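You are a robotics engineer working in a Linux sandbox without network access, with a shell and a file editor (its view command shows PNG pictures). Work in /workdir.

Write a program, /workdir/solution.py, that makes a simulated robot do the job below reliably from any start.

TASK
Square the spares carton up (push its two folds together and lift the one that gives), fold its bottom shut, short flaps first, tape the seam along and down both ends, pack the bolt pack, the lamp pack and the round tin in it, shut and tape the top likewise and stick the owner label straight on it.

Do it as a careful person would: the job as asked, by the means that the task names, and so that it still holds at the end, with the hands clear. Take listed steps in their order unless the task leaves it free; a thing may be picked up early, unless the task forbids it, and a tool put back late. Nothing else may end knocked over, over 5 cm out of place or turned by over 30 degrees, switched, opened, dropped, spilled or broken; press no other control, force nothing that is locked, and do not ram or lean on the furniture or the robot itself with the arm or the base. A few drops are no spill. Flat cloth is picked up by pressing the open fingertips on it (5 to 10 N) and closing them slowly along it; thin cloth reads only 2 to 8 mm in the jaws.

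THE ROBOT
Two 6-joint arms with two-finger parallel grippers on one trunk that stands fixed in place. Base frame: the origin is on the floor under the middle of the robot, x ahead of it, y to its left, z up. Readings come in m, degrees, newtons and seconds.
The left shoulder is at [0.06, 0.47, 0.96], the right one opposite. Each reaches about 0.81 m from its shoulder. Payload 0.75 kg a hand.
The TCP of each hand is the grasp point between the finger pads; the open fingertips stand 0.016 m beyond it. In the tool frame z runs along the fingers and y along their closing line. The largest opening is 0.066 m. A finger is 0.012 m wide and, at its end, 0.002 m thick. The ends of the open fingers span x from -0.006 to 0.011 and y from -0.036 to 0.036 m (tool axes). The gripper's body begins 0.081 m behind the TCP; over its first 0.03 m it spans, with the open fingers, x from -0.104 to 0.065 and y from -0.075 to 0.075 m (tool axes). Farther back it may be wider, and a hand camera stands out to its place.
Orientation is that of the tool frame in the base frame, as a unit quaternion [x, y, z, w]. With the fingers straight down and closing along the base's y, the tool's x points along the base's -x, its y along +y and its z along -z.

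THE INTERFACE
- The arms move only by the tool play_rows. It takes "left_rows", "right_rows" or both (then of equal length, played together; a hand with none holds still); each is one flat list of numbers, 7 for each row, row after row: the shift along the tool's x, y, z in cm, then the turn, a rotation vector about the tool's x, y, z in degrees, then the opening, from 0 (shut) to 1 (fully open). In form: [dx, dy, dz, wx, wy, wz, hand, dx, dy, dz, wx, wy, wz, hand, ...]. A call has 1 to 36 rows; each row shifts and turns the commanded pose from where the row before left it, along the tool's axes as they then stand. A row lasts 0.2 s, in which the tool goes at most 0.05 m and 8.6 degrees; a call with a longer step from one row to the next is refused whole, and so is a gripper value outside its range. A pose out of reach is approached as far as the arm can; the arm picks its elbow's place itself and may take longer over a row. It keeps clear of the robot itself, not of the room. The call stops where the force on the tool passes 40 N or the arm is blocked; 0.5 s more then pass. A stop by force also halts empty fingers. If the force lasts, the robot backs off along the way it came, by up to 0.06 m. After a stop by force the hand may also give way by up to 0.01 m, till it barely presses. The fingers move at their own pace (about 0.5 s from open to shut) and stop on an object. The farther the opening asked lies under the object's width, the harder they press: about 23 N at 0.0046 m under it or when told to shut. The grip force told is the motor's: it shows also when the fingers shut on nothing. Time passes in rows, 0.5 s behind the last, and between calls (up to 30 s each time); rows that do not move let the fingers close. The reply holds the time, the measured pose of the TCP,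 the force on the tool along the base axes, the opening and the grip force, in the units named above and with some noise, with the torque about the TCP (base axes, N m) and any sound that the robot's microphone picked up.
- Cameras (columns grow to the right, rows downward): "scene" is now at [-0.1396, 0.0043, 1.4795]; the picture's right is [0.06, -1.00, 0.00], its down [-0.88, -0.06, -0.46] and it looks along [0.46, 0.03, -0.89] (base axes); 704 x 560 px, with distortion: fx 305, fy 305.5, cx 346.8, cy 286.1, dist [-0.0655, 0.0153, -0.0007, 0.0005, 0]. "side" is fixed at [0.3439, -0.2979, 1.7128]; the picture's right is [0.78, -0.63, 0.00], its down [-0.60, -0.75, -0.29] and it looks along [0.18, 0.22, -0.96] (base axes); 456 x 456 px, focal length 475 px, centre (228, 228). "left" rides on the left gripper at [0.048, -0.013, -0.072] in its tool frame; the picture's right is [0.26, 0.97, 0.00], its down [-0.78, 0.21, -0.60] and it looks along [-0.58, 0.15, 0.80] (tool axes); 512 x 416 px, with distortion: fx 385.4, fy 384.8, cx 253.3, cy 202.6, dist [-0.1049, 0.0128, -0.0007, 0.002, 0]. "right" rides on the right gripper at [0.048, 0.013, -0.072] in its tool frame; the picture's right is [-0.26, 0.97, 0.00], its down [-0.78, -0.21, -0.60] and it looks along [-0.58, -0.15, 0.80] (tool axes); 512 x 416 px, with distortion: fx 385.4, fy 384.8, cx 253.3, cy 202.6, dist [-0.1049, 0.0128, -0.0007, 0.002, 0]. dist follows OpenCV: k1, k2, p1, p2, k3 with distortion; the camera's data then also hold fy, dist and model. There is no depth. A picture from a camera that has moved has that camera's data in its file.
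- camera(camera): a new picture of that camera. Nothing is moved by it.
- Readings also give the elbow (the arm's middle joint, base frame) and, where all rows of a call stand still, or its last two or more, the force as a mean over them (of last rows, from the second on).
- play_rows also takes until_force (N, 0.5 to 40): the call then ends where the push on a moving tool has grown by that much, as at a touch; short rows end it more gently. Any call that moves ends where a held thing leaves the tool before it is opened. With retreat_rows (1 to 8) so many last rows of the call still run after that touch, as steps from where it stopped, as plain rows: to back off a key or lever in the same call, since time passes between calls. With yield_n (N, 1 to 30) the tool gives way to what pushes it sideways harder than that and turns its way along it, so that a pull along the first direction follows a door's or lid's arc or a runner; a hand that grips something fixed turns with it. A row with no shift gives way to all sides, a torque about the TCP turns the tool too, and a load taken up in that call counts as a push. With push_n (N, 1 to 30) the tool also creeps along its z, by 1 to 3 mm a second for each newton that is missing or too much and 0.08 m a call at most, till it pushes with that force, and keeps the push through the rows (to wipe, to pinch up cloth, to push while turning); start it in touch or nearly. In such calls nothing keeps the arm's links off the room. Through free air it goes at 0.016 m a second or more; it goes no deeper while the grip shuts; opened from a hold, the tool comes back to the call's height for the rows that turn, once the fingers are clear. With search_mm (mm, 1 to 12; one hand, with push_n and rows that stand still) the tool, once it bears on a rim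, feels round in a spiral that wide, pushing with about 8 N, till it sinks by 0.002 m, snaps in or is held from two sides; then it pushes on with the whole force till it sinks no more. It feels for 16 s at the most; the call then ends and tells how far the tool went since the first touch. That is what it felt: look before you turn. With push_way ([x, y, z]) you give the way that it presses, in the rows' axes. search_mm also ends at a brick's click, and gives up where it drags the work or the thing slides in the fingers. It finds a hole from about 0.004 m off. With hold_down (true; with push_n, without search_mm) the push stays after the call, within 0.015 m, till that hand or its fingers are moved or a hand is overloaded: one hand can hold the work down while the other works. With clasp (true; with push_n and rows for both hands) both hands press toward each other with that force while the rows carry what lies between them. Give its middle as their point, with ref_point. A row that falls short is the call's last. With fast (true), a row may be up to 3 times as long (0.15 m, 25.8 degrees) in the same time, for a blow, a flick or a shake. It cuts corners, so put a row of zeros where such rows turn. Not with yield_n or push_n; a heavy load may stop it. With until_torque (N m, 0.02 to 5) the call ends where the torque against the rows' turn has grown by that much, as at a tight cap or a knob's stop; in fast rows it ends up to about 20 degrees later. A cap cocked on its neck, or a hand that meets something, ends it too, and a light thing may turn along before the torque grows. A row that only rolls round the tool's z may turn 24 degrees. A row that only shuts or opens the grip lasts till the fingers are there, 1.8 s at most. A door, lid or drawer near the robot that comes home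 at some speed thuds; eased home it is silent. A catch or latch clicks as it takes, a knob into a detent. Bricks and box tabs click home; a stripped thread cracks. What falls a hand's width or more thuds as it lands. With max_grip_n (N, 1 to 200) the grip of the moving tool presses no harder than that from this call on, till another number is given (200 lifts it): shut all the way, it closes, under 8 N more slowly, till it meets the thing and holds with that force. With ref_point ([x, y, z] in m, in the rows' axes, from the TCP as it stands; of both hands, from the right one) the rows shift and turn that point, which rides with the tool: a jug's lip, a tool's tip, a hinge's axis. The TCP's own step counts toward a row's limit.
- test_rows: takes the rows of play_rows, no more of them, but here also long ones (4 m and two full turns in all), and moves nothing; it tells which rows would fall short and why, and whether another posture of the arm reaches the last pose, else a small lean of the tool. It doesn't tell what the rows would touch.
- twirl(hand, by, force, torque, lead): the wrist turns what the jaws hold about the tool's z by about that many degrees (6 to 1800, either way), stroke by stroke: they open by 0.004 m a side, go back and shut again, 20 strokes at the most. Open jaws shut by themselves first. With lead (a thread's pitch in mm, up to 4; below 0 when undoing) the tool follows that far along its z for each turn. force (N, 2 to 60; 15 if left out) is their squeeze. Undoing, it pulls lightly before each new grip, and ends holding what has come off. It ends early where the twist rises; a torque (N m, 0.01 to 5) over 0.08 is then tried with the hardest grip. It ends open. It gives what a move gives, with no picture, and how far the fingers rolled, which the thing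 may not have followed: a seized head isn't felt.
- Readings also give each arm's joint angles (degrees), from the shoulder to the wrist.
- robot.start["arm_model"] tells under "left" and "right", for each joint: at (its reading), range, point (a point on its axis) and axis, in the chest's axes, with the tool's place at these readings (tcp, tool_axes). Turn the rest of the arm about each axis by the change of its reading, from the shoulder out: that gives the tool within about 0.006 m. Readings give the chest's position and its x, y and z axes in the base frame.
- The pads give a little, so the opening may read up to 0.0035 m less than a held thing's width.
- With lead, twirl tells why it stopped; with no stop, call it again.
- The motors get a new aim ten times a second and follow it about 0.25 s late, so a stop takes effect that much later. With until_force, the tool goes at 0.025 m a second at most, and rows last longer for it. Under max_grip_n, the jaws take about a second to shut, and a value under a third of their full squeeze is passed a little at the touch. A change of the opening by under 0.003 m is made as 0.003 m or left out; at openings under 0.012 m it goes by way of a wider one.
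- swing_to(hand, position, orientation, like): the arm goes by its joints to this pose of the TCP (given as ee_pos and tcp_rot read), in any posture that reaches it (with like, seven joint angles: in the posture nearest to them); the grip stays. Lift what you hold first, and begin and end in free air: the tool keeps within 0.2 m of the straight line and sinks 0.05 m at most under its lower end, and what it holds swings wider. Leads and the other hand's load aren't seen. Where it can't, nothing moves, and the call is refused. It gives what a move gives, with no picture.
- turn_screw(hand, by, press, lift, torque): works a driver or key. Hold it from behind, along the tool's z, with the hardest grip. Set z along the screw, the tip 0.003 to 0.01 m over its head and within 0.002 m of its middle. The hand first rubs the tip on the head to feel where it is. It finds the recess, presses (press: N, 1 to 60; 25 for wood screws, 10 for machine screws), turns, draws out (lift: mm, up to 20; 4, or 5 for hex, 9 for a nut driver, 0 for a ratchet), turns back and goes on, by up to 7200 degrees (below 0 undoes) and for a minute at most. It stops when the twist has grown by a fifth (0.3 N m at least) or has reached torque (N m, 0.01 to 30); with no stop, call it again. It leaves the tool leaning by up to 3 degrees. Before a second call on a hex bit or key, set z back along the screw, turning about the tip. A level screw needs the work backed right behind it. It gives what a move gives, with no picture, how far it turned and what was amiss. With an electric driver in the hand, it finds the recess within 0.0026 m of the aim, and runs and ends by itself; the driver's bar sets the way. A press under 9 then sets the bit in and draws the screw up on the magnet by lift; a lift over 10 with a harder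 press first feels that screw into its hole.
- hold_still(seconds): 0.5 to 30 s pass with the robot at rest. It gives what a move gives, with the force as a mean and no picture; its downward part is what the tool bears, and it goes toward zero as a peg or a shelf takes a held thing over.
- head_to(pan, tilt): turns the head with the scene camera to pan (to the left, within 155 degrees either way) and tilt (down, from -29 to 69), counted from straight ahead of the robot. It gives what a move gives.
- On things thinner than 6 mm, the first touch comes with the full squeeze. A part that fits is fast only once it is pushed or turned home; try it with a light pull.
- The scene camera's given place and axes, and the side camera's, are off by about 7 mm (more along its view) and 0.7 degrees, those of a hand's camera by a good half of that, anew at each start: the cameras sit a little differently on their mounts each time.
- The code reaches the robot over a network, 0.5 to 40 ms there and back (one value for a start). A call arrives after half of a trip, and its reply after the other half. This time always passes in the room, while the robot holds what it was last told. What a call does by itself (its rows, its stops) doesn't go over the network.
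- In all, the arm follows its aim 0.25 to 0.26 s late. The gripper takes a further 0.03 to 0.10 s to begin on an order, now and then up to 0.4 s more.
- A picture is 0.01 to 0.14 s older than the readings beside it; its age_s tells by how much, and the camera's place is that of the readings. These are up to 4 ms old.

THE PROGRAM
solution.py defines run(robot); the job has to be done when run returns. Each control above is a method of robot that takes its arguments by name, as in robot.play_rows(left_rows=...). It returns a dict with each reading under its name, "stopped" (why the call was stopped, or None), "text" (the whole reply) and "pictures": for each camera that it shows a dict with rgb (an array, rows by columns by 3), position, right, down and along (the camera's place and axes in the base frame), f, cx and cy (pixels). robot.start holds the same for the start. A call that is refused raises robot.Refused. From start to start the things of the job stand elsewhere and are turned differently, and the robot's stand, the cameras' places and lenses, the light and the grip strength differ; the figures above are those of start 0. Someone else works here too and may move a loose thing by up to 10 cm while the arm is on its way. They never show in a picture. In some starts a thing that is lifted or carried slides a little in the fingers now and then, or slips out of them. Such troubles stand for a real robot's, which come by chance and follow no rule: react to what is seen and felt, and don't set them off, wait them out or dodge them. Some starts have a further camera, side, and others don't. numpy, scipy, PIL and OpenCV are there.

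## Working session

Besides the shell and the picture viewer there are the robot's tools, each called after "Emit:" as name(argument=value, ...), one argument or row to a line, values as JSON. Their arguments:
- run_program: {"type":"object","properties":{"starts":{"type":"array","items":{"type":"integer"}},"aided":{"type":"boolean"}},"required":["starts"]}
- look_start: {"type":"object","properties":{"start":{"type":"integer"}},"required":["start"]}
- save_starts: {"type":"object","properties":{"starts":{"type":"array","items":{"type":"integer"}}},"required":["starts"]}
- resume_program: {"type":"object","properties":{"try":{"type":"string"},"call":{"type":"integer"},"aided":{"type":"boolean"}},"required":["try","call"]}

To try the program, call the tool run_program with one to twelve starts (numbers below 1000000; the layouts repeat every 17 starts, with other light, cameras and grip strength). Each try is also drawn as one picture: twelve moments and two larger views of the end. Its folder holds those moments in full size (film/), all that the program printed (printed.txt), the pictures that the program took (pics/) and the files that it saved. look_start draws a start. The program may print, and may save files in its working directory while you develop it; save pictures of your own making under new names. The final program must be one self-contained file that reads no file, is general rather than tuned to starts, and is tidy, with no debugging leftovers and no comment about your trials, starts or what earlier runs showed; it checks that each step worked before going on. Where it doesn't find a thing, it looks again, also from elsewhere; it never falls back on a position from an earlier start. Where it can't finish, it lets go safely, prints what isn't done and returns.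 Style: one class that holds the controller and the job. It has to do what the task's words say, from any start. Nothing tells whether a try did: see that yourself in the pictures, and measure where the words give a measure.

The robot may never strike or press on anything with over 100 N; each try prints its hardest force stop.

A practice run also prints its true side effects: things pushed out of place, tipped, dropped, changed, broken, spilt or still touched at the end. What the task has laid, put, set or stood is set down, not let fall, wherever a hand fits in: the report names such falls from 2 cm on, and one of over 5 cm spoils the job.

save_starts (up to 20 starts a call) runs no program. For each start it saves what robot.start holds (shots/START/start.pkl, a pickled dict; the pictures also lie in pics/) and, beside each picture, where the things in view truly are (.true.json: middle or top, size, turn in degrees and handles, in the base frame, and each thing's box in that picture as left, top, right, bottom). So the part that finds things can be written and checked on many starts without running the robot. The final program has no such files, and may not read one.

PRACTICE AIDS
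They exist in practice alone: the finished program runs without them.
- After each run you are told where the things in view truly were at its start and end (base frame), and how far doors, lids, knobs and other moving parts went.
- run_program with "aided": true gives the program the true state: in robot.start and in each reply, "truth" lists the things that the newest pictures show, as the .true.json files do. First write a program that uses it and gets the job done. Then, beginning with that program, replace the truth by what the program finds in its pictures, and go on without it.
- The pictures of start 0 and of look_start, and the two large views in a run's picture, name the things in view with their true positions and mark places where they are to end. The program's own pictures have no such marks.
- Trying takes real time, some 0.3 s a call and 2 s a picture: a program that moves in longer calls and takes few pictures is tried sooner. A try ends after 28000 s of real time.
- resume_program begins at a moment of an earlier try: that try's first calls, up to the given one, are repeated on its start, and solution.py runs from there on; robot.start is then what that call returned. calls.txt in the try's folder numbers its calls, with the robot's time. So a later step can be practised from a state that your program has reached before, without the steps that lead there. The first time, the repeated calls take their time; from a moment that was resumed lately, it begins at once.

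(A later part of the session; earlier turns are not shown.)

```bash
cd /workdir && wc -l src/*.py && cat src/j_tape.py
```

```text
   153 src/a_geom.py
   138 src/b_camera.py
   112 src/c_world.py
   189 src/c_xfind.py
   247 src/d_motion.py
   130 src/e_see.py
   146 src/f_plan.py
   141 src/g_find.py
   226 src/h_square.py
   215 src/i_fold.py
   190 src/j_tape.py
   120 src/k_pack.py
    82 src/l_label.py
    41 src/m_job.py
  2130 total

    # ----------------------------------------------------------------- taping

    def gun_ways(self, spot, held):
        """The waypoints that take the lying gun by a spot of its handle and raise it on its head; the hand's swivel.

        On the way to the third one the gun turns in the jaws, until the fingers lean along the handle by `held`."""
        gun, options = self.things['gun'], []
        for tilt, swivel in itertools.product((0, 6, 12, 20), range(0, -43, -2)):
            G = rz(swivel) @ gun.R
            hold = way(gun.p + gun.R @ spot, G @ gun_grip(spot, tilt).R, 0.05)
            ways = [moved(hold, 0.08 * Z), hold]
            for share, over in ((0, 0), (0.33, 0), (0.67, 0), (1, 0), (1.4, 0.05)):
                pitch = held - tilt + share * (64 - held + tilt)
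                p = hold.p - G[:, 0] * max(0, hold.p[0] - 0.47) * min(1, pitch / 64)
                p[2] = TABLE - 0.002 + over - ((GUN_SKIN - spot) @ ry(pitch)[2]).min()
                ways.append(way(p, rz(-50 * share) @ G @ ry(pitch) @ gun_grip(spot, held).R, 0.0))
            options.append((1e-4 * abs(swivel) + 2e-4 * tilt, ways, (ways, swivel)))
        return self.choose('right', options, self.around('gun'), 0.008)

    def carry_gun(self, spot, tilt):
        """Notes how the hand sits on the gun."""
        arm = self.arm['right']
        grip = self.gun_grip = gun_grip(spot, tilt)
        arm.load = (GUN_MASS, (GUN_BALANCE - grip.p) @ grip.R)
        arm.held, arm.nose = (GUN_SKIN - grip.p) @ grip.R, (ROLLER - grip.p) @ grip.R

    def leave_gun(self, ways, spot):
        """Lets go of the lying gun, held by a spot of its handle, and notes its place."""
        self.jaws(200, right=0.05)
        self.move(right=ways[0])
        G = rz(heading(np.cross(Z, ways[1].R[:, 1])))
        self.things['gun'] = way(ways[1].p - G @ spot, G)

    def take_gun(self):
        """Takes the gun with the fingers leant along its handle, so that they can keep it from twisting.

        If it lies far from any heading that the wrist can take, a first grip turns it."""
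        tilt, spot = 35 if self.box.p[2] > TABLE + HIGH else 41, GUN_GRIP - 0.018 * X
        if self.gun_ways(GUN_GRIP, tilt)[1] < -20:
            self.leave_gun(self.grasp('right', 'gun', lambda: self.gun_ways(spot, tilt), 0.022, 200)[0], spot)
        ways, _ = self.grasp('right', 'gun', lambda: self.gun_ways(GUN_GRIP, tilt), 0.022, 10)
        self.locate_carton(self.look('scene'))
        self.arm['right'].load = (GUN_MASS / 2, O)
        self.move(right=ways[2], speed=0.06)
        self.note('raised')
        self.jaws(200, right=0.0)
        self.check_hold('right')
        self.carry_gun(GUN_GRIP, tilt)
        self.note('regripped')
        self.move(right=ways[3:], speed=0.08)
        self.note('lifted')

    def see_gun_in_hand(self):
        """Looks how the gun has settled in the jaws; it never slides back into them."""
        (p, R), grip, view = self.pose('right'), self.gun_grip, self.look('scene')

        def model(x):
            return [p + (part - x[:3]) @ gun_grip(x[:3], x[3]).R @ R.T for part in KINDS['gun'].parts]

        sight = (view, coloured(view, KINDS['gun'].colours), view.free)
        x, quality = max((fit_outline([sight], model, [*grip.p, grip.tilt + more], (0.008, 0.001, 0.004, 8))
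                          for more in (5, 15, -5)), key=lambda fit: fit[1])
        self.note(f'  gun in hand {(x * [1000, 1000, 1000, 1]).round(1)} q {quality:.2f}', None)
        if quality > 0.4:
            self.carry_gun([np.clip(x[0], -0.07, min(grip.p[0] - 0.003, -0.053)), *x[1:3]], x[3])
        self.note('in hand')

    def put_gun_back(self):
        ways, _ = self.gun_ways(self.gun_grip.p, self.gun_grip.tilt)
        self.travel(but=('gun',), right=ways[:1:-1])
        self.move(right=ways[-2:1:-1], speed=0.08)
        self.note('on its head')
        self.unload('right')
        self.move(right=moved(ways[1], 0, 0.0), speed=0.06, options={'max_grip_n': 10})
        self.note('laid')
        self.leave_gun(ways, self.gun_grip.p)

    def roller_at(self, along, height, lean, push=(0, 0), across=0.0):
        """The waypoint that sets the gun's roller over the seam, its handle leant the way of the run.

        A push on an end of the carton twists the gun about the fingers, so the hand turns that much against it."""
        run, grip = self.box.R[:, 0], self.gun_grip
        G = frame(np.cross(Z, run), x=-Z * cos(lean) - run * sin(lean))
        spot = self.box.p + self.box.R @ [along, across, HIGH / 2 + BOARD / 2 + height]
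        return way(spot + G @ (grip.p - ROLLER), G @ grip.R @ rz(2.4 * push[0]), None, push[0] * run + push[1] * Z)

    def roll(self, *stops, speed=0.04):
        """Takes the roller through stops given as for roller_at. Tells whether the gun is then untwisted."""
        self.move(speed=speed, spin=22, right=[self.roller_at(*stop) for stop in stops])
        self.note(f'{np.round(stops[-1][:3], 3)}')
        return self.width('right') < 0.0227

    def stray(self):
        """How far the pressed roller lies beside the seam; the twist that takes it there also spreads the jaws."""
        return np.interp(self.width('right'), (0.0228, 0.0236, 0.0256, 0.0265), (-0.014, -0.002, 0.011, 0.016))

    def start_tape(self, force):
        """Lays the tape up the far end and onto the top, clear of the step where the long flaps end.

        With the roller on the top, the hand's height tells how far the gun stands out of it."""
        r, far = ROLLER_RADIUS, -LONG / 2 - BOARD - ROLLER_RADIUS
        beside = [(far - 0.02, 0.035, 24), (far - 0.02, -0.005, 16), (far - 0.015, -0.056, 8)]
        self.travel(but=('gun',), right=[self.roller_at(*stop) for stop in
                                         (*beside, (far, r, 0), (-far, r, 15), (-far, -0.06, 52))])
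        self.see_gun_in_hand()
        self.roll(*beside, speed=0.1)
        self.settle('right')
        self.roll((far, -0.056, 8, (1, 0)), (far, -0.054, 14, (force, 0)))
        across = -self.stray()
        self.roll((far, -0.054, 14, (force, 0), across), (far, -0.01, 17, (force, 0), across))
        self.roll((far - 0.012, -0.002, 8), (far - 0.006, r + 0.016, 4))
        self.see_gun_in_hand()
        if not any(self.roll((far - 0.006, r + over, 4), (far + 0.027, r + over, 0), (far + 0.034, r, 0, (0.5, -6)))
                   for over in (0.016, 0.032)):
            raise RuntimeError('the gun catches on the carton')
        longer = np.clip(self.miss('right')[2] + 0.0015, -0.012, 0.022)
        self.carry_gun(self.gun_grip.p - longer * X, self.gun_grip.tilt)
        self.roll((far + 0.036, r, 0, (0.5, -7)), (-0.035, r, 0, (0.5, -7)))

    def end_tape(self, force):
        """Lays the tape on to the near end and down it, and cuts it with the blade.

        The push on that end takes the roller aside, so it is set on beside the seam the other way."""
        r, near, across = ROLLER_RADIUS, LONG / 2 + BOARD + ROLLER_RADIUS, -0.007
        self.roll((near - 0.042, r, 4, (0.5, -7)), (near - 0.02, r, 12, (0, -4)), speed=0.05)
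        if not any(self.roll((near + out - 0.01, r + out - 0.01, 35), (near + out, 0.002, 52),
                             (near + out, -0.026, 56, (0, 0), across)) for out in (0.01, 0.024)):
            raise RuntimeError('the gun catches on the carton')
        self.roll((near, -0.027, 56, (-1, 0), across), (near, -0.034, 50, (-force, 0), across))
        press = ((-force, 0), across - self.stray())
        self.roll((near, -0.032, 50, *press), (near, -0.022, 50, *press))
        self.roll((near, -0.062, 49, *press), speed=0.03)
        for lean in (42, 37, 32, 27):
            self.roll((near + 3e-4 * (42 - lean), -0.062, lean, (-4.5, 0), press[1]))
            if 'snap' in self.sounds:
                break
        self.roll((near + 0.04, -0.052, 40), (near + 0.05, 0.04, 20), speed=0.08)

    def tape_seam(self, force):
        """Rolls the tape up the far end, along the seam and down the near end, pressing on the ends with this force."""
        self.start_tape(force)
        w = flap(self.box, 3, -42)
        rest = self.flap_push(3, 90, frame(w.along * sin(-20) - w.reach * cos(-20), y=w.face), 0.0, 0.03, 0.02)
        self.move(speed=0.08, left=[self.shifted('left', 0.015 * Z), moved(rest, 0.015 * Z), rest,
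                                    way(rest.p, rest.R, push=-12 * Z)])
        self.end_tape(force)

    def tape_gaps(self):
        """Looks at the seam and both ends, and names those where the tape's line looks like the board beside it."""
        def spots(along, down):
            line = np.column_stack(np.broadcast_arrays(along, 0.0, (HIGH + BOARD) / 2 - down))
            return self.box.p + (line + np.outer((-0.009, 0.009, -0.05, 0.05), Y)[:, None]) @ self.box.R.T

        end, downs, scene = LONG / 2 + BOARD, np.linspace(0.012, 0.034, 6), self.look('scene')
        eyes = [self.box.p + self.box.R @ [-0.21, across, 0.15] for across in (0.12, 0.16, 0.08)]
        far, gaps = self.inspect('right', spots(-end, downs).mean((0, 1)), eyes), []
        for part, view, points in (('the seam', scene, spots(np.linspace(-0.11, 0.11, 23), 0.0)),
                                   ('the near end', scene, spots(end, downs)),
                                   ('the far end', far, spots(-end, downs))):
            tint = tints(view, points)
            change = np.linalg.norm(tint[:2, None] - tint[None, 2:], axis=-1).max(1).mean(0)
            self.note(f'  tape {part} {np.sort(change)[[0, 1, 2, -1]].round(2)}', None)
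            if (change < 0.07).mean() > 0.2:
                gaps.append(part)
        return gaps

    def tape(self):
        """Tapes the flaps that the left hand holds shut and puts the gun back; once more if tape is missing."""
        for again in range(4):
            if again:
                self.travel(right=None)
                self.find('gun', hands=('right',))
            if not self.arm['left'].push.any():
                self.hold_flaps((70, 90))
            try:
                self.take_gun()
                self.tape_seam(5.0 + again / 2)
            except RuntimeError:
                if len(self.arm['right'].held) or again == 3:
                    raise
                self.release('right')
                continue
            self.move(left=self.shifted('left', [0, 0.03, 0.05]))
            self.put_gun_back()
            self.travel(left=None)
            self.find_carton()
            if not self.tape_gaps():
                return
        raise RuntimeError('the tape does not cover the seam and both ends')
```

```bash
cd /workdir && cat src/m_job.py src/d_motion.py src/f_plan.py
```

```text
    # ---------------------------------------------------------------- the job

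    def stand_clear(self):
        """Puts what the hands hold back where it was taken, lets go of all else and parks the arms."""
        for hand, arm in self.arm.items():
            if len(arm.held) or np.abs(arm.q - PARKED).max() > 5:
                self.move(**{hand: self.shifted(hand, O)})
                if not len(arm.held):
                    self.release(hand)
                    continue
                self.move(speed=0.08, **{hand: self.eased(hand, self.shifted(hand, 0.1 * Z))})
                if arm.load[0] == GUN_MASS:
                    self.put_gun_back()
                else:
                    self.travel(**{hand: arm.back[:1]})
                    self.move(speed=0.05, **{hand: arm.back})
                    self.release(hand)
        self.travel(left=None, right=None)

    def work(self):
        """Does the steps of the job in their order; where one fails, lets go and tells what is not done."""
        steps = [('looking the table over', self.survey, self.take_stock),
                 ('squaring the carton up', self.square_up, self.stand_up, self.true_up),
                 ('folding the bottom shut', self.shut), ('taping the bottom', self.tape),
                 ('packing', self.turn_over, self.pack_all),
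                 ('folding the top shut', self.shut), ('taping the top', self.tape), ('labelling', self.label)]
        for k, (_, *parts) in enumerate(steps):
            try:
                for part in parts:
                    part()
            except Exception as trouble:
                self.note(traceback.format_exc()[-1500:], None)
                print(f'Stopped, as {trouble}. Not done:', ', '.join(step[0] for step in steps[k:]))
                return self.give_up()

    def give_up(self):
        try:
            self.stand_clear()
        except Exception as trouble:
            print(f'The hands are not clear, as {trouble}.')
class Packer:
    """The controller of both arms, and the job."""

    def __init__(self, robot):
        self.robot = robot
        self.reply = robot.start
        self.head = None
        self.box = None
        self.edge = 0.19
        self.depth = None
        self.gun_grip = None
        self.things = {}
        self.sounds = ''
        self.arm = {}
        for hand in HANDS:
            arm = self.arm[hand] = SimpleNamespace(
                offset=np.zeros(6), shift=np.zeros(3), mount=np.zeros(6), slip=np.zeros(6), push=np.zeros(3),
                load=(0.0, np.zeros(3)), held=np.zeros((0, 3)), nose=np.zeros(3), back=None, grip=self.width(hand),
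                command=self.reading(hand))
            arm.q = self.joints(hand)

    # -------------------------------------------------------------- the arms

    def reading(self, hand):
        return (np.array(self.reply[hand + '_ee_pos']),
                Rotation.from_quat(self.reply[hand + '_tcp_rot']).as_matrix())

    def width(self, hand):
        return float(self.reply[hand + '_gripper_width'])

    def force(self, hand):
        return np.array(self.reply[hand + '_force'])

    def read_joints(self, hand):
        """The joint readings, sharpened by the finer reading of the TCP."""
        q = np.delete(np.array(self.reply[hand + '_joint angles'], float), 2)
        p, _, points, axes = chain(hand, q)
        J = np.radians(np.cross(axes, p - points).T)
        return q + J.T @ np.linalg.solve(J @ J.T + 4e-6 * np.eye(3), self.reading(hand)[0] - p)

    def joints(self, hand):
        return self.read_joints(hand) + self.arm[hand].offset

    def placed(self, hand, q):
        p, R = fk(hand, q)
        return p + self.arm[hand].shift, R

    def pose(self, hand):
        """Where the tool truly is."""
        return self.placed(hand, self.joints(hand))

    def aim(self, hand):
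        """Where the tool was last sent."""
        return self.placed(hand, self.arm[hand].q)

    def miss(self, hand):
        return self.pose(hand)[0] - self.aim(hand)[0]

    def solve(self, hand, p, R, near=None):
        return ik(hand, p - self.arm[hand].shift, R, near)

    def lead(self, hand, q, slip, push):
        """How far the command must lead the joints against friction, weight and a wanted push."""
        p, R, points, axes = chain(hand, q)
        mass, centre = self.arm[hand].load

        def torque(at, force):
            return (np.cross(at - points, force) * axes).sum(1)

        own = (torque((points[1] + points[2]) / 2, -7.85 * Z) * [1, 1, 0, 0, 0, 0]
               + torque((points[2] + points[3]) / 2, -7.36 * Z) * [1, 1, 1, 0, 0, 0]
               + torque(points[3] + R @ [-0.015, 0, 0.09], -7.36 * Z))
        carried = torque(p + R @ centre, -9.81 * mass * Z)
        return (slip * (FRICTION + LOAD_FRICTION * np.abs(own + carried)) - DROOP * own
                + np.degrees((torque(p + R @ self.arm[hand].nose, push) - carried) / STIFFNESS))

    def rows_for(self, paths):
        """The rows for lists of (joints, opening, push) of equal length, and the step that each row belongs to."""
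        rows, steps = {hand: [] for hand in paths}, []
        for k, states in enumerate(zip(*paths.values())):
            moves = {}
            for hand, (q, grip, push) in zip(paths, states):
                arm = self.arm[hand]
                arm.slip, arm.q, arm.push = np.clip(arm.slip + (q - arm.q) / 0.15, -1, 1), q, push
                (p0, R0), arm.command = arm.command, fk(hand, q - arm.offset + self.lead(hand, q, arm.slip, push))
                moves[hand] = (R0, arm.command[0] - p0, turn_of(R0.T @ arm.command[1]), np.clip(grip / JAW, 0, 1))
            parts = 1 + int(max(max(np.linalg.norm(d) / 0.049, np.linalg.norm(w) / 8.5)
                                for _, d, w, _ in moves.values()))
            steps += [k] * parts
            for hand, (R0, d, w, opening) in moves.items():
                rows[hand] += [[*((R0 @ turned(w * i / parts)).T @ d * 100 / parts), *(w / parts), opening]
                               for i in range(parts)]
        return rows, steps

    def play(self, paths, **options):
        """Plays lists of (joints, opening, push), one list a hand. Returns why it stopped, or None.

        A flap that gives way in the jaws counts with the robot as a lost thing; the hands go on after such a stop."""
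        count, self.sounds = max(len(path) for path in paths.values()), ''
        paths = {hand: path + path[-1:] * (count - len(path)) for hand, path in paths.items()}
        for _ in range(6):
            rows, steps = self.rows_for(paths)
            for part in np.array_split(np.arange(len(steps)), -(-len(steps) // 36)):
                self.reply = self.robot.play_rows(
                    **{hand + '_rows': [float(v) for i in part for v in rows[hand][i]] for hand in paths}, **options)
                self.sounds += ' '.join(re.findall('heard: (.*)', self.reply['text']))
                short = re.search(r'out of reach.*?row (\d+)', self.reply['text'])
                stopped = self.reply['stopped'] or (short and 'a pose was out of reach')
                if stopped:
                    break
            row = re.search(r'stopped in row (\d+)', self.reply['text']) or short
            last = part[min(int(row[1]), len(part)) - 1 if row else -1]
            for hand in paths:
                self.arm[hand].grip = rows[hand][last][6] * JAW
            if stopped:
                self.take_over(paths, HANDS if self.reply['stopped'] else paths)
            loose = 'left the tool' in str(stopped)
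            for hand in paths:
                if len(self.arm[hand].held):
                    self.check_hold(hand, loose)
            if not loose:
                break
            paths = {hand: path[steps[last]:] for hand, path in paths.items()}
        return stopped

    def check_hold(self, hand, loose=False):
        """Makes sure that a thing is still in the jaws; if it has come loose, they first get time to shut."""
        if loose:
            self.reply = self.robot.hold_still(seconds=1.0)
        if self.width(hand) < 0.012:
            self.unload(hand)
            raise RuntimeError(f'the {hand} hand lost what it held')

    def take_over(self, moving, halted):
        """Starts afresh from the measured poses, as the robot does after a stop; a resting hand presses again."""
        for hand in halted:
            arm = self.arm[hand]
            arm.command = self.reading(hand)
            if hand in moving:
                arm.q, arm.slip, arm.push = self.joints(hand), np.zeros(6), np.zeros(3)
        for hand in set(halted) - set(moving):
            arm = self.arm[hand]
            rows, _ = self.rows_for({hand: [(arm.q, arm.grip, arm.push)]})
            self.reply = self.robot.play_rows(**{hand + '_rows': np.ravel(rows[hand]).tolist()})

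    def swing_to(self, hand, q):
        """Goes to a posture by the robot's own way. Returns why it stopped, or None."""
        arm = self.arm[hand]
        aim = q - arm.offset + self.lead(hand, q, arm.slip, O)
        p, R = fk(hand, aim)
        self.reply = self.robot.swing_to(hand=hand, position=p.tolist(), like=np.insert(aim, 2, 0).tolist(),
                                         orientation=Rotation.from_matrix(R).as_quat().tolist())
        arm.q, arm.command = q, (p, R)
        self.note('swung')
        if self.reply['stopped']:
            self.take_over([hand], HANDS)
        return self.reply['stopped']

    def traverse(self, hand, path):
        """Plays one hand's path; where a nearly straight wrist leaves the way open, it goes by its joints."""
        skipped = []
        for straight, steps in itertools.groupby(path, lambda step: abs(step[0][4]) < 13):
            steps = list(steps)
            if straight:
                skipped = steps
                continue
            try:
                stopped = skipped and self.swing_to(hand, steps[0][0])
            except self.robot.Refused:
                stopped = self.play({hand: skipped})
            stopped = stopped or self.play({hand: steps})
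            if stopped:
                return stopped
        return None

    def plan(self, goals, speed, spin, start=None):
        """Joint paths along straight lines through the waypoints, the hands in step; None if out of reach."""
        state, paths = {}, {hand: [] for hand in goals}
        for hand in goals:
            arm = self.arm[hand]
            q = arm.q if start is None else start[hand]
            state[hand] = (q, way(*self.placed(hand, q), arm.grip, arm.push))
        for k in range(max(len(ways) for ways in goals.values())):
            legs = {}
            for hand, ways in goals.items():
                a, b = state[hand][1], ways[min(k, len(ways) - 1)]
                legs[hand] = (a, b, turn_of(a.R.T @ b.R))
            count = max(1, int(np.ceil(5 * max(max(np.linalg.norm(b.p - a.p) / speed, np.linalg.norm(w) / spin)
                                               for a, b, w in legs.values()) - 1e-6)))
            for hand, (a, b, w) in legs.items():
                q, grip = state[hand][0], a.grip if b.grip is None else b.grip
                for t in np.arange(1, count + 1) / count:
                    before, q = q, self.solve(hand, a.p + t * (b.p - a.p), a.R @ turned(t * w), q)
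                    if margin(q) < 0 or np.abs(q - before).max() > 50:
                        return None
                    paths[hand].append((q, grip, a.push + t * (b.push - a.push)))
                state[hand] = (q, way(b.p, b.R, grip, b.push))
        return paths

    def move(self, speed=0.15, spin=35.0, options=None, **goals):
        """Moves one hand or both through waypoints. Returns why it stopped, or None."""
        goals = {hand: ways if isinstance(ways, list) else [ways] for hand, ways in goals.items()}
        paths = self.plan(goals, speed, spin)
        if paths is None:
            raise RuntimeError('a pose is out of reach of the ' + ' or '.join(goals) + ' arm')
        return self.play(paths, **(options or {}))

    def swing(self, **goals):
        """Moves by the joints to postures, given as (joints, opening)."""
        return self.play({hand: self.sweep(hand, self.arm[hand].q, q, self.arm[hand].grip if grip is None else grip)
                          for hand, (q, grip) in goals.items()})

    def trim(self, *hands, gain=0.7):
        """In free air: learns from the miss how the robot's command differs from the one kept here."""
        for hand in hands:
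            arm = self.arm[hand]
            (p, R), (p0, R0) = fk(hand, self.read_joints(hand)), fk(hand, arm.q - arm.offset)
            arm.command = (arm.command[0] + gain * (p - p0), turned(gain * turn_of(R @ R0.T)) @ arm.command[1])

    def settle(self, *hands, within=0.0012, tries=3):
        """In free air: corrects the hands until they are where they were sent."""
        for _ in range(tries):
            paths = {}
            for hand in hands:
                arm = self.arm[hand]
                if within < np.linalg.norm(self.miss(hand)) < 0.025:
                    self.trim(hand)
                    paths[hand] = [(arm.q, arm.grip, arm.push)]
                    arm.q = self.joints(hand)
            if not paths:
                return
            self.play(paths)

    def jaws(self, force=None, **openings):
        """Opens or shuts the jaws where they are."""
        options = {} if force is None else {'max_grip_n': force}
        return self.play({hand: [(self.arm[hand].q, grip, self.arm[hand].push)] * 2
                          for hand, grip in openings.items()}, **options)

    def shifted(self, hand, by, grip=None):
        p, R = self.aim(hand)
        return way(p + by, R, grip)

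    def unload(self, hand):
        arm = self.arm[hand]
        arm.load, arm.held, arm.nose = (0.0, np.zeros(3)), np.zeros((0, 3)), np.zeros(3)


    # --------------------------------------------------------- keeping clear

    def links(self, hand, q):
        """Points along the forearm and the upper arm."""
        points = chain(hand, q)[2] + self.arm[hand].shift
        return np.vstack([np.linspace(points[3], points[2], 10), np.linspace(points[2], points[1], 8)[:5]])

    def room(self, hand, q, opening, bodies):
        """How far the arm in this posture, with what it holds, stays from the bodies."""
        p, R = self.placed(hand, q)
        points = p + np.vstack([hand_skin(opening), self.arm[hand].held]) @ R.T
        return min(gap(points, bodies), gap(self.links(hand, q), bodies) - 0.04)

    def other_arm(self, hand):
        other = HANDS[hand == 'left']
        arm = self.arm[other]
        p, R = self.placed(other, arm.q)
        shapes = [*finger_points(arm.grip), *HAND_BLOCKS] + [arm.held] * (len(arm.held) > 0)
        bodies = [body(p + R @ (c.min(0) + c.max(0)) / 2, R, np.ptp(c, axis=0)) for c in shapes]
        joints = chain(other, arm.q)[2]
        return bodies + [body((a + b) / 2, frame(b - a, y=rz(SIDE[other] * arm.q[0]) @ Y), (0.08, 0.08, 0.36))
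                         for a, b in ((joints[1], joints[2]), (joints[2], joints[3]))]

    def around(self, *but):
        """All that stands on the table, but for the things named."""
        bodies = [body(thing.p + thing.R @ part.p, thing.R @ part.R, part.size) for name, thing in self.things.items()
                  if name not in but for part in (KINDS[name].solids if name in KINDS else [FEEDER])]
        return bodies if 'carton' in but or self.box is None else bodies + panels(self.box)

    def eased(self, hand, w):
        """The waypoint, leant about the fingertips toward the shoulder as far as the arm's reach demands."""
        tip = w.p + TIP * w.R[:, 2]
        axis = unit(np.cross(w.R[:, 2], tip - SHOULDER[hand]))
        for lean in range(0, 60, 2):
            R = turned(lean * axis) @ w.R
            if np.linalg.norm(tip - (TIP + HAND) * R[:, 2] - SHOULDER[hand]) < 0.595:
                break
        return tip_way(tip, R, w.grip, w.push)

    def follow(self, hand, ways, spare=5):
        """The postures in which the arm can go straight through all the waypoints, or None."""
        first = self.solve(hand, ways[0].p, ways[0].R)
        for q in () if first is None else sorted((first, flipped(first)), key=lambda q: abs(q[3]) - 60 * (q[4] > 0)):
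            postures, fine = [], True
            for a, b in zip(ways[:1] + ways, ways):
                turn = turn_of(a.R.T @ b.R)
                count = 1 + int(max(np.linalg.norm(b.p - a.p) / 0.03, np.linalg.norm(turn) / 10))
                for t in np.arange(1, count + 1) / count:
                    if fine:
                        before, q = q, self.solve(hand, a.p + t * (b.p - a.p), a.R @ turned(t * turn), q)
                        fine = margin(q) > spare and abs(q[4]) > 13 and np.abs(q - before).max() < 45
                postures.append(q)
            if fine:
                return postures
        return None

    def choose(self, hand, options, bodies, enough=0.015):
        """Of (cost, waypoints, value) options: the value of the cheapest one in reach with enough room."""
        best = (-np.inf, None)
        for cost, ways, value in sorted(options, key=lambda option: option[0]):
            score = enough - cost
            if score <= best[0]:
                break
            postures = self.follow(hand, ways)
            for q, w in zip(postures or (), ways):
                if score > best[0]:
                    score = min(score, self.room(hand, q, w.grip or 0.0, bodies) - cost)
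            if postures and score > best[0]:
                best = (score, value, cost)
        if best[1] is None:
            raise RuntimeError(f'the {hand} arm does not reach the work')
        self.note(f'chose {hand} room {best[0] + best[2]:.4f} cost {best[2]:.4f}', None)
        return best[1]

    def sweep(self, hand, q0, q1, grip):
        """A path that moves all joints evenly, but for the wrist's rolls, which rest while it straightens."""
        if q0[4] * q1[4] < 0 and np.abs(q1 - q0)[[3, 5]].max() > 1:
            a, b = (q0 + (q1 - q0) * np.clip((q0[4] - bend) / (q0[4] - q1[4]), 0, 1)
                    for bend in np.sign(q0[4]) * np.array([14, -14]))
            a[[3, 5]] = b[[3, 5]] = (a + b)[[3, 5]] / 2
            return self.sweep(hand, q0, a, grip) + self.sweep(hand, a, b, grip) + self.sweep(hand, b, q1, grip)
        poses = [fk(hand, q0 + t * (q1 - q0)) for t in np.linspace(0, 1, 9)]
        count = 1 + int(8 * max(max(np.linalg.norm(b[0] - a[0]) / 0.04, np.linalg.norm(turn_of(a[1].T @ b[1])) / 8)
                                for a, b in zip(poses, poses[1:])))
        count = max(count, int(np.abs(q1 - q0).max() / 12))
        return [(q0 + (q1 - q0) * k / count, grip, np.zeros(3)) for k in range(1, count + 1)]

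    def route(self, hand, goal, grip, bodies):
        """A path through free air to a posture, on which a load's weight does not turn it in the jaws."""
        start, (mass, centre) = self.arm[hand].q, self.arm[hand].load
        ends = [(self.placed(hand, q)[0], self.room(hand, q, grip, bodies) - 0.003) for q in (start, goal)]

        def clear(q, growth):
            need = min(room + growth * np.linalg.norm(self.placed(hand, q)[0] - p) for p, room in ends)
            return self.room(hand, q, grip, bodies) >= min(need, 0.025 + 0.03 * growth)

        def raised(q, by):
            p, R = self.placed(hand, q)
            return self.solve(hand, p + by * (Z + 0.3 * unit((SHOULDER[hand] - p) * [1, 1, 0])), R, q)

        detours = [[]]
        for by in (0.05, 0.1, 0.16, 0.24):
            detours += [[raised(goal, by)], [raised(start, by)], [raised(start, by), raised(goal, by)]]
        detours += [[PARKED], [STRETCHED]] + [[raised(start, by), PARKED, raised(goal, by)] for by in (0.05, 0.1, 0.16)]
        chance = np.random.default_rng(0)
        detours += [[q + chance.normal(0, 18, 6) for q in (start, goal)] for _ in range(150)]
        for growth, bearable, count in ((0.25, 0.13, 50), (0, 0.13, None), (0, 0.17, None), (0, 0.3, None)):
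            for detour in detours[:count]:
                if all(margin(q) > 0 for q in detour):
                    stops = [start, *detour, goal]
                    path = [step for a, b in zip(stops, stops[1:]) for step in self.sweep(hand, a, b, grip)]
                    postures = [start] + [step[0] for step in path]
                    postures += [(a + b) / 2 for a, b in zip(postures, postures[1:])]
                    if (all(9.81 * mass * abs(np.cross(centre, fk(hand, q)[1][2])[1]) < bearable for q in postures)
                            and all(clear(q, growth) for q in postures)):
                        return path
        raise RuntimeError(f'the {hand} arm finds no free way')

    def release(self, hand):
        """Opens a hand where it is and lifts it clear."""
        self.unload(hand)
        self.jaws(200, **{hand: min(JAW, self.width(hand) + 0.03)})
        self.move(**{hand: self.eased(hand, self.shifted(hand, 0.09 * Z))})

    def travel(self, but=(), **goals):
        """Takes the hands through free air to the first of the waypoints ahead of them; for None, parks them."""
        starts, paths = {hand: self.arm[hand].q for hand in goals}, {}
        try:
            for hand, ways in goals.items():
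                postures = [PARKED] if ways is None else self.follow(hand, ways) or self.follow(hand, ways, 0)
                if postures is None:
                    raise RuntimeError(f'a pose is out of reach of the {hand} arm')
                q, grip = postures[0], self.arm[hand].grip if ways is None or ways[0].grip is None else ways[0].grip
                paths[hand] = self.route(hand, q, grip, [*FURNITURE, *self.around(*but), *self.other_arm(hand)])
                self.arm[hand].q = q
            apart = len(paths) == 2 and all(abs(q[4]) >= 13 for path in paths.values() for q, _, _ in path)
            for k in range(max(map(len, paths.values())) if apart else 0):
                (q, grip, _), (self.arm['right'].q, _, _) = (paths[h][min(k, len(paths[h]) - 1)] for h in HANDS)
                apart = apart and self.room('left', q, grip, self.other_arm('left')) > 0.01
        finally:
            for hand, q in starts.items():
                self.arm[hand].q = q
        if self.play(paths) if apart else any(self.traverse(hand, path) for hand, path in paths.items()):
            raise RuntimeError('an arm was stopped on its way')
        self.trim(*paths, gain=0.4)
```

```bash
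cd /workdir && cat src/g_find.py src/k_pack.py; ls runs 2>/dev/null | tail -12; ls
```

```text
    # ------------------------------------------------------ finding the things

    def sight(self, view, colours, *but):
        """A view, where it shows the colours, and where neither the arms nor other things than those named are.

        The table's wooden edge has the carton's colour, so a search for brown stays behind it."""
        others = silhouette(view, [corners_of(part) for part in self.around(*but)], 1)
        front = self.edge if 'brown' in colours else 0.19
        top, inner = (outline_mask(view, block((x, 0.98), (-0.62, 0.62), (TABLE,))) for x in (front, front + 0.008))
        return view, coloured(view, colours) * top, view.free * (1 - others) * inner

    def find_edge(self):
        """Notes how far out the table's front edge is."""
        view = self.look('scene')
        brown = coloured(view, {'brown': 1.0})
        for x in np.arange(0.19, 0.36, 0.002):
            line = project(view, [[x, y, TABLE] for y in np.outer((1, -1), np.linspace(0.28, 0.55, 28)).ravel()])
            if sample(brown, line).mean() > 0.4:
                self.edge = x + 0.003

    def locate(self, name, view):
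        """Looks for a thing in a view and notes its place. Tells whether it was there."""
        looks, old = KINDS[name], self.things.get(name, way((0.45, 0, 0), I))
        own = ('label', 'feeder') if name == 'label' else (name,)
        yaw = heading(old.R[:, 0])
        glare = {'brown': 1.0} if 'orange' in looks.colours and view.camera != 'scene' else {}
        sight, model = self.sight(view, {**looks.colours, **glare}, *own), placing(looks.parts, TABLE + looks.height)
        x, quality = match([sight], model, [*old.p[:2], yaw], [(turn,) for turn in looks.turns], (0.02, 0.02, 8))
        inside = silhouette(view, model(x)) * sight[2] > 0
        vivid = {colour: 1.0 for colour in looks.colours if colour != 'white'} or looks.colours
        self.note(f'  {name} by {view.camera}: {(x * [1000, 1000, 1]).round(1)} q {quality:.2f} c {coloured(view, vivid)[inside].sum() / max(1, inside.sum()):.2f}', None)
        if quality < 0.42 or coloured(view, vivid)[inside].sum() <= 0.06 * inside.sum():
            return False
        yaw += wrap(x[2] - yaw, 360 if name == 'gun' else 180) * (name != 'round tin')
        self.things.update(dict.fromkeys(own, way((*x[:2], TABLE + looks.height), rz(yaw))))
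        return True

    def locate_carton(self, view, turns=(0,), skews=()):
        """Looks for the carton in a view and notes its place, and its corner angle if some are given to try."""
        box = self.box
        x, quality = match([self.sight(view, {'brown': 1.0}, 'carton', 'leaflet', 'label', 'feeder', *GOODS)],
                           lambda x: [corners_of(part) for part in panels(rested(box, x))],
                           [*box.p[:2], 0, box.skew, 0, 0, 0, 0],
                           [(turn, skew, 0, 0, 0, 0) for turn in turns for skew in skews or (box.skew,)],
                           (0.02, 0.02, 6, 6 if skews else 0.3, *[0.3 + 3 * box.R[2, 2]] * 4))
        self.note(f'  carton by {view.camera}: {show(rested(box, x[:4]))} q {quality:.2f}', None)
        if quality > 0.5:
            self.box = rested(box, x[:4])
        return quality > 0.5

    def views(self, hands):
        """One new view after another: by the head, by the head with these hands out of the way, and by the hands."""
        yield self.look('scene')
        if hands:
            self.travel(**dict.fromkeys(hands))
        yield self.look('scene')
        for hand in hands:
            for q in SURVEY[[8, 6, 3]]:
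                bodies = [*FURNITURE, *self.around(), *self.other_arm(hand)]
                if self.room(hand, q, JAW, bodies) > 0.02:
                    self.traverse(hand, self.route(hand, q, JAW, bodies))
                    yield self.look(hand)
            self.travel(**{hand: None})

    def find(self, *names, hands=HANDS):
        missing = list(names)
        for view in self.views(hands):
            missing = [name for name in missing if not self.locate(name, view)]
            if not missing:
                return
        raise RuntimeError('the ' + ' and the '.join(missing) + ' cannot be found')

    def find_carton(self, turns=(-10, 0, 10), skews=(), hands=HANDS):
        if not any(self.locate_carton(view, turns, skews) for view in self.views(hands)):
            raise RuntimeError('the carton is not seen as it should be')
        self.note('seen')

    def take_stock(self):
        """Finds the flat carton and all else on the table, and chooses how far out to work."""
        self.box = lying(np.array([0.45, 0.2, TABLE]), 0, 2)
        self.find_edge()
        self.find_carton(range(-30, 31, 6))
        self.find(*KINDS)
        self.depth = float(np.clip(self.things['leaflet'].p[0] - 0.25, 0.42, 0.45))

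    def approach(self, hand, name, plan, camera=None):
        """Takes a hand to the first of the waypoints that a plan gives for a thing, and looks from there.

        Returns the plan, fitted to the thing's place as seen from close by; if the thing was moved, a new plan."""
        for _ in range(5):
            (ways, *rest), old = plan(), self.things[name]
            self.travel(**{hand: ways})
            self.settle(hand)
            if not self.locate(name, self.look(camera or hand)):
                self.find(name, hands=(hand,))
            new = self.things[name]
            if alike(old, new):
                Q = new.R @ old.R.T
                return [way(new.p + Q @ (w.p - old.p), Q @ w.R, w.grip) for w in ways], *rest
        raise RuntimeError(f'the {name} does not stay where it is seen')

    def grasp(self, hand, name, plan, width, force):
        """Lowers the open hand round a thing as planned and grips it; where that fails, looks for it again."""
        for _ in range(4):
            ways, *rest = self.approach(hand, name, plan)
            seen = self.things[name]
            if not self.move(speed=0.06, options=CAUTIOUS, **{hand: ways[:2]}):
                self.locate(name, self.look(hand))
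                if alike(seen, self.things[name]):
                    self.things[name] = seen
                    self.jaws(force, **{hand: 0.0})
                    self.note('gripped')
                    if abs(self.width(hand) - width) < 0.008:
                        return ways, *rest
            self.release(hand)
            self.travel(**{hand: None})
            self.find(name, hands=(hand,))
        raise RuntimeError(f'the {name} cannot be taken')

    def approach_carton(self, plan):
        """Takes the hands to the first waypoints of a plan, and plans anew if the carton was moved meanwhile."""
        old, (goals, *rest) = self.box, plan()
        self.travel(**goals)
        self.locate_carton(self.look('scene'), range(-30, 31, 10))
        new, self.box = self.box, old
        if not alike(old, new):
            self.travel(left=None, right=None)
            self.find_carton(range(-40, 41, 8))
            goals, *rest = plan()
            self.travel(**goals)
        return goals, *rest

    def inspect(self, hand, target, eyes):
        """A view of a spot from the first of the places to which the hand's camera can well be taken."""
        options = []
        for (k, eye), turn in itertools.product(enumerate(eyes), range(0, 360, 20)):
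            w = moved(looking(hand, eye, target, rz(turn) @ X), 0, JAW)
            options.append((1e-3 * k, [w], [w]))
        self.travel(**{hand: self.choose(hand, options, [*FURNITURE, *self.around(), *self.other_arm(hand)], 0.03)})
        return self.look(hand)

    # ------------------------------------------------ turning over and packing

    def clasp(self, box, k, spot, tilt, force, off=0.0, twist=0.0):
        """The waypoint of an open hand with its fingertips on long wall k and its camera toward the wall's middle."""
        w = wall(box, k)
        toward = -np.sign(spot[2]) * box.R @ ry(twist) @ Z
        R = frame(toward * sin(tilt) - w.out * cos(tilt), x=toward)
        off += BOARD / 2 - min(x * R[:, 0] @ w.out for x in (-0.002, 0.009))
        return tip_way(w.p + box.R @ spot + off * w.out, R, JAW, -force * w.out + 0.06 * force * Z)

    def rolled(self, roll, lift):
        """The carton, shut at one end, rolled so far from standing on its flaps and so high over the table."""
        box = carton(np.zeros(3), rz(175) @ ry(-roll), 90, [[90] * 4, [0] * 4])
        corners = np.vstack([corners_of(part) for part in panels(box)])
        box.p = np.array([self.depth - 0.01, -0.05, 0]) - (corners.min(0) + corners.max(0)) / 2
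        box.p[2] = TABLE + lift - corners[:, 2].min()
        return box

    def rolling(self, force=8.0):
        """The waypoints that clasp the carton and roll it onto its end and onto its bottom: all, and step by step."""
        first, second = np.array([0.03, 0, 0.01]), np.array([0.03, 0, -0.033])
        box, side, done = self.box, self.rolled(90, -0.002), self.rolled(180, -0.002)
        steps = [[(box, first, 16, 0, 0.02)], [(box, first, 10, 0), (box, first, 10, force)],
                 [(carton(box.p + 0.02 * Z, box.R), first, 10, force)]
                 + [(self.rolled(roll, 0.02), first, 10 - roll / 9, force) for roll in range(0, 91, 15)],
                 [(side, first, 0, force), (side, first, 0, 0), (side, first, 0, 0, 0.015)],
                 [(side, first, 0, 0, 0.015, 90), (side, second, 0, 0, 0.015)],
                 [(side, second, 0, 0), (side, second, 0, force)],
                 [(self.rolled(roll, 0.02), second, roll / 8 - 11.25, force) for roll in range(90, 181, 15)],
                 [(done, second, 11, force), (done, second, 11, 0), (done, second, 20, 0, 0.012)],
                 [(self.rolled(180, 0.06), second, 35, 0, 0.03)]]
        ways = [{hand: [self.clasp(stage, k, *rest) for stage, *rest in step] for hand, k in zip(HANDS, (3, 1))}
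                for step in steps]
        return {hand: [w for step in ways for w in step[hand]] for hand in HANDS}, ways, done

    def turn_over(self):
        _, ways, done = self.approach_carton(self.rolling)
        self.settle(*HANDS, within=0.003)
        for step, speed in zip(ways[1:], (0.03, 0.08, 0.04, 0.1, 0.03, 0.08, 0.04, 0.1)):
            self.move(speed=speed, spin=400 * speed, **step)
            self.note('roll')
        self.box = carton(done.p + 0.002 * Z, done.R @ ry(180), 90, done.flaps[::-1])
        self.find_carton()

    def taking(self, hand, name, grip):
        """The waypoints that reach one of the goods on the table and lift it."""
        thing, options = self.things[name], []
        for turn, swivel in itertools.product(range(0, 360, 30 if name == 'round tin' else 180), range(-22, 23, 2)):
            Q = thing.R @ rz(turn + swivel)
            hold = way(thing.p + Q @ grip.p, Q @ grip.R, JAW)
            ways = [moved(hold, 0.06 * Z), hold, moved(hold, 0.08 * Z)]
            options.append((0.002 * (1 + Q[0, 0]) + 5e-4 * abs(swivel), ways, [ways]))
        return self.choose(hand, options, [FURNITURE[1], *self.around(name)])

    def put_in(self, name):
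        """Takes a thing gently by its sides and sets it down in the carton, the hand leant so that it fits in.

        Tells whether it is then seen there."""
        size, lowered, set_down = GOODS[name]
        hand, tin = HANDS[int(self.things[name].p[1] < 0)], name == 'round tin'
        grip = tip_way([0.0 if tin else 0.04 - size[0] / 2, 0, size[2] / 2 - 0.014],
                       ry(33) @ frame(-Z, x=-X) if tin else ry(27) @ frame(-Z, x=X))
        taken, = self.grasp(hand, name, lambda: self.taking(hand, name, grip), size[1] - 0.001, 10)
        arm = self.arm[hand]
        arm.held, arm.load = (skin(slab(*size)) - grip.p) @ grip.R, (0.05, O)
        arm.back = [moved(taken[2], 0, 0.0), moved(taken[1], 0, 0.0)]
        del self.things[name]
        self.move(speed=0.08, **{hand: arm.back[0]})
        self.note('lifted', ['scene', hand])

        def lowering():
            Q = self.box.R @ rz(0 if tin else 90)
            floor = self.box.p + self.box.R @ [0, 0 if tin else -0.035, size[2] - 0.014 - (LOW - BOARD) / 2]
            return {hand: [tip_way(floor + self.box.R @ [along, 0, height], Q @ grip.R) for along, height in (
                (0.0, 0.2), (lowered, 0.13), (lowered, 0.007), (set_down, 0.004), (set_down, -0.001))]}, Q

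        goals, Q = self.approach_carton(lowering)
        ways = goals[hand]
        self.settle(hand)
        self.note('over', ['scene', hand])
        self.move(speed=0.08, **{hand: ways[1]})
        self.move(speed=0.08, options=CAUTIOUS, **{hand: ways[2]})
        self.note('down')
        if self.pose(hand)[0][2] > ways[2].p[2] + 0.025:
            raise RuntimeError(f'the {name} does not go down into the carton')
        self.move(speed=0.03, **{hand: ways[3:]})
        self.note('set')
        self.unload(hand)
        self.jaws(200, **{hand: size[1] + 0.006})
        self.move(speed=0.1, **{hand: [moved(ways[3], 0.026 * Z), moved(ways[2], 0.043 * Z)]})
        close = self.look(hand)
        self.move(speed=0.1, **{hand: ways[1::-1]})
        self.travel(**{hand: None})
        top = ways[-1].p + (level_grid(*np.outer(size[:2], (-0.35, 0.35)).ravel(), size[2] / 2, 0.005) - grip.p) @ Q.T
        self.note(f'  inside {[round(showing(view, KINDS[name].colours, top), 2) for view in (close, self.look("scene"))]}', None)
        return max(showing(view, KINDS[name].colours, top) for view in (close, self.look('scene'))) > 0.2

    def pack(self, name):
        """Turns the open carton across the table if it stands otherwise, and puts one of the goods in."""
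        for _ in range(3):
            if np.linalg.norm(self.box.p[:2] - (0.415, 0.005)) > 0.025 or abs(heading(self.box.R[:, 0]) - 90) > 8:
                self.turn_carton(0.415, 0.005, 90)
                self.let_go(*HANDS)
                self.travel(left=None, right=None)
                self.find_carton()
            self.find(name)
            try:
                done = self.put_in(name)
            except RuntimeError:
                self.stand_clear()
                done = False
            self.find_carton()
            if done:
                return
        raise RuntimeError(f'the {name} does not get into the carton')

    def pack_all(self):
        for name in GOODS:
            self.pack(name)
095_start236
095_start237
095_start238
096_start1
097_start239
097_start240
097_start241
097_start242
097_start243
097_start244
097_start245
097_start246
__pycache__
dev
fallback_085.py
final.py
final_v1.py
mk
mkfinal
pics
runs
shots
solution.py
src
src_066
src_070
src_before_perception
start0
v
```

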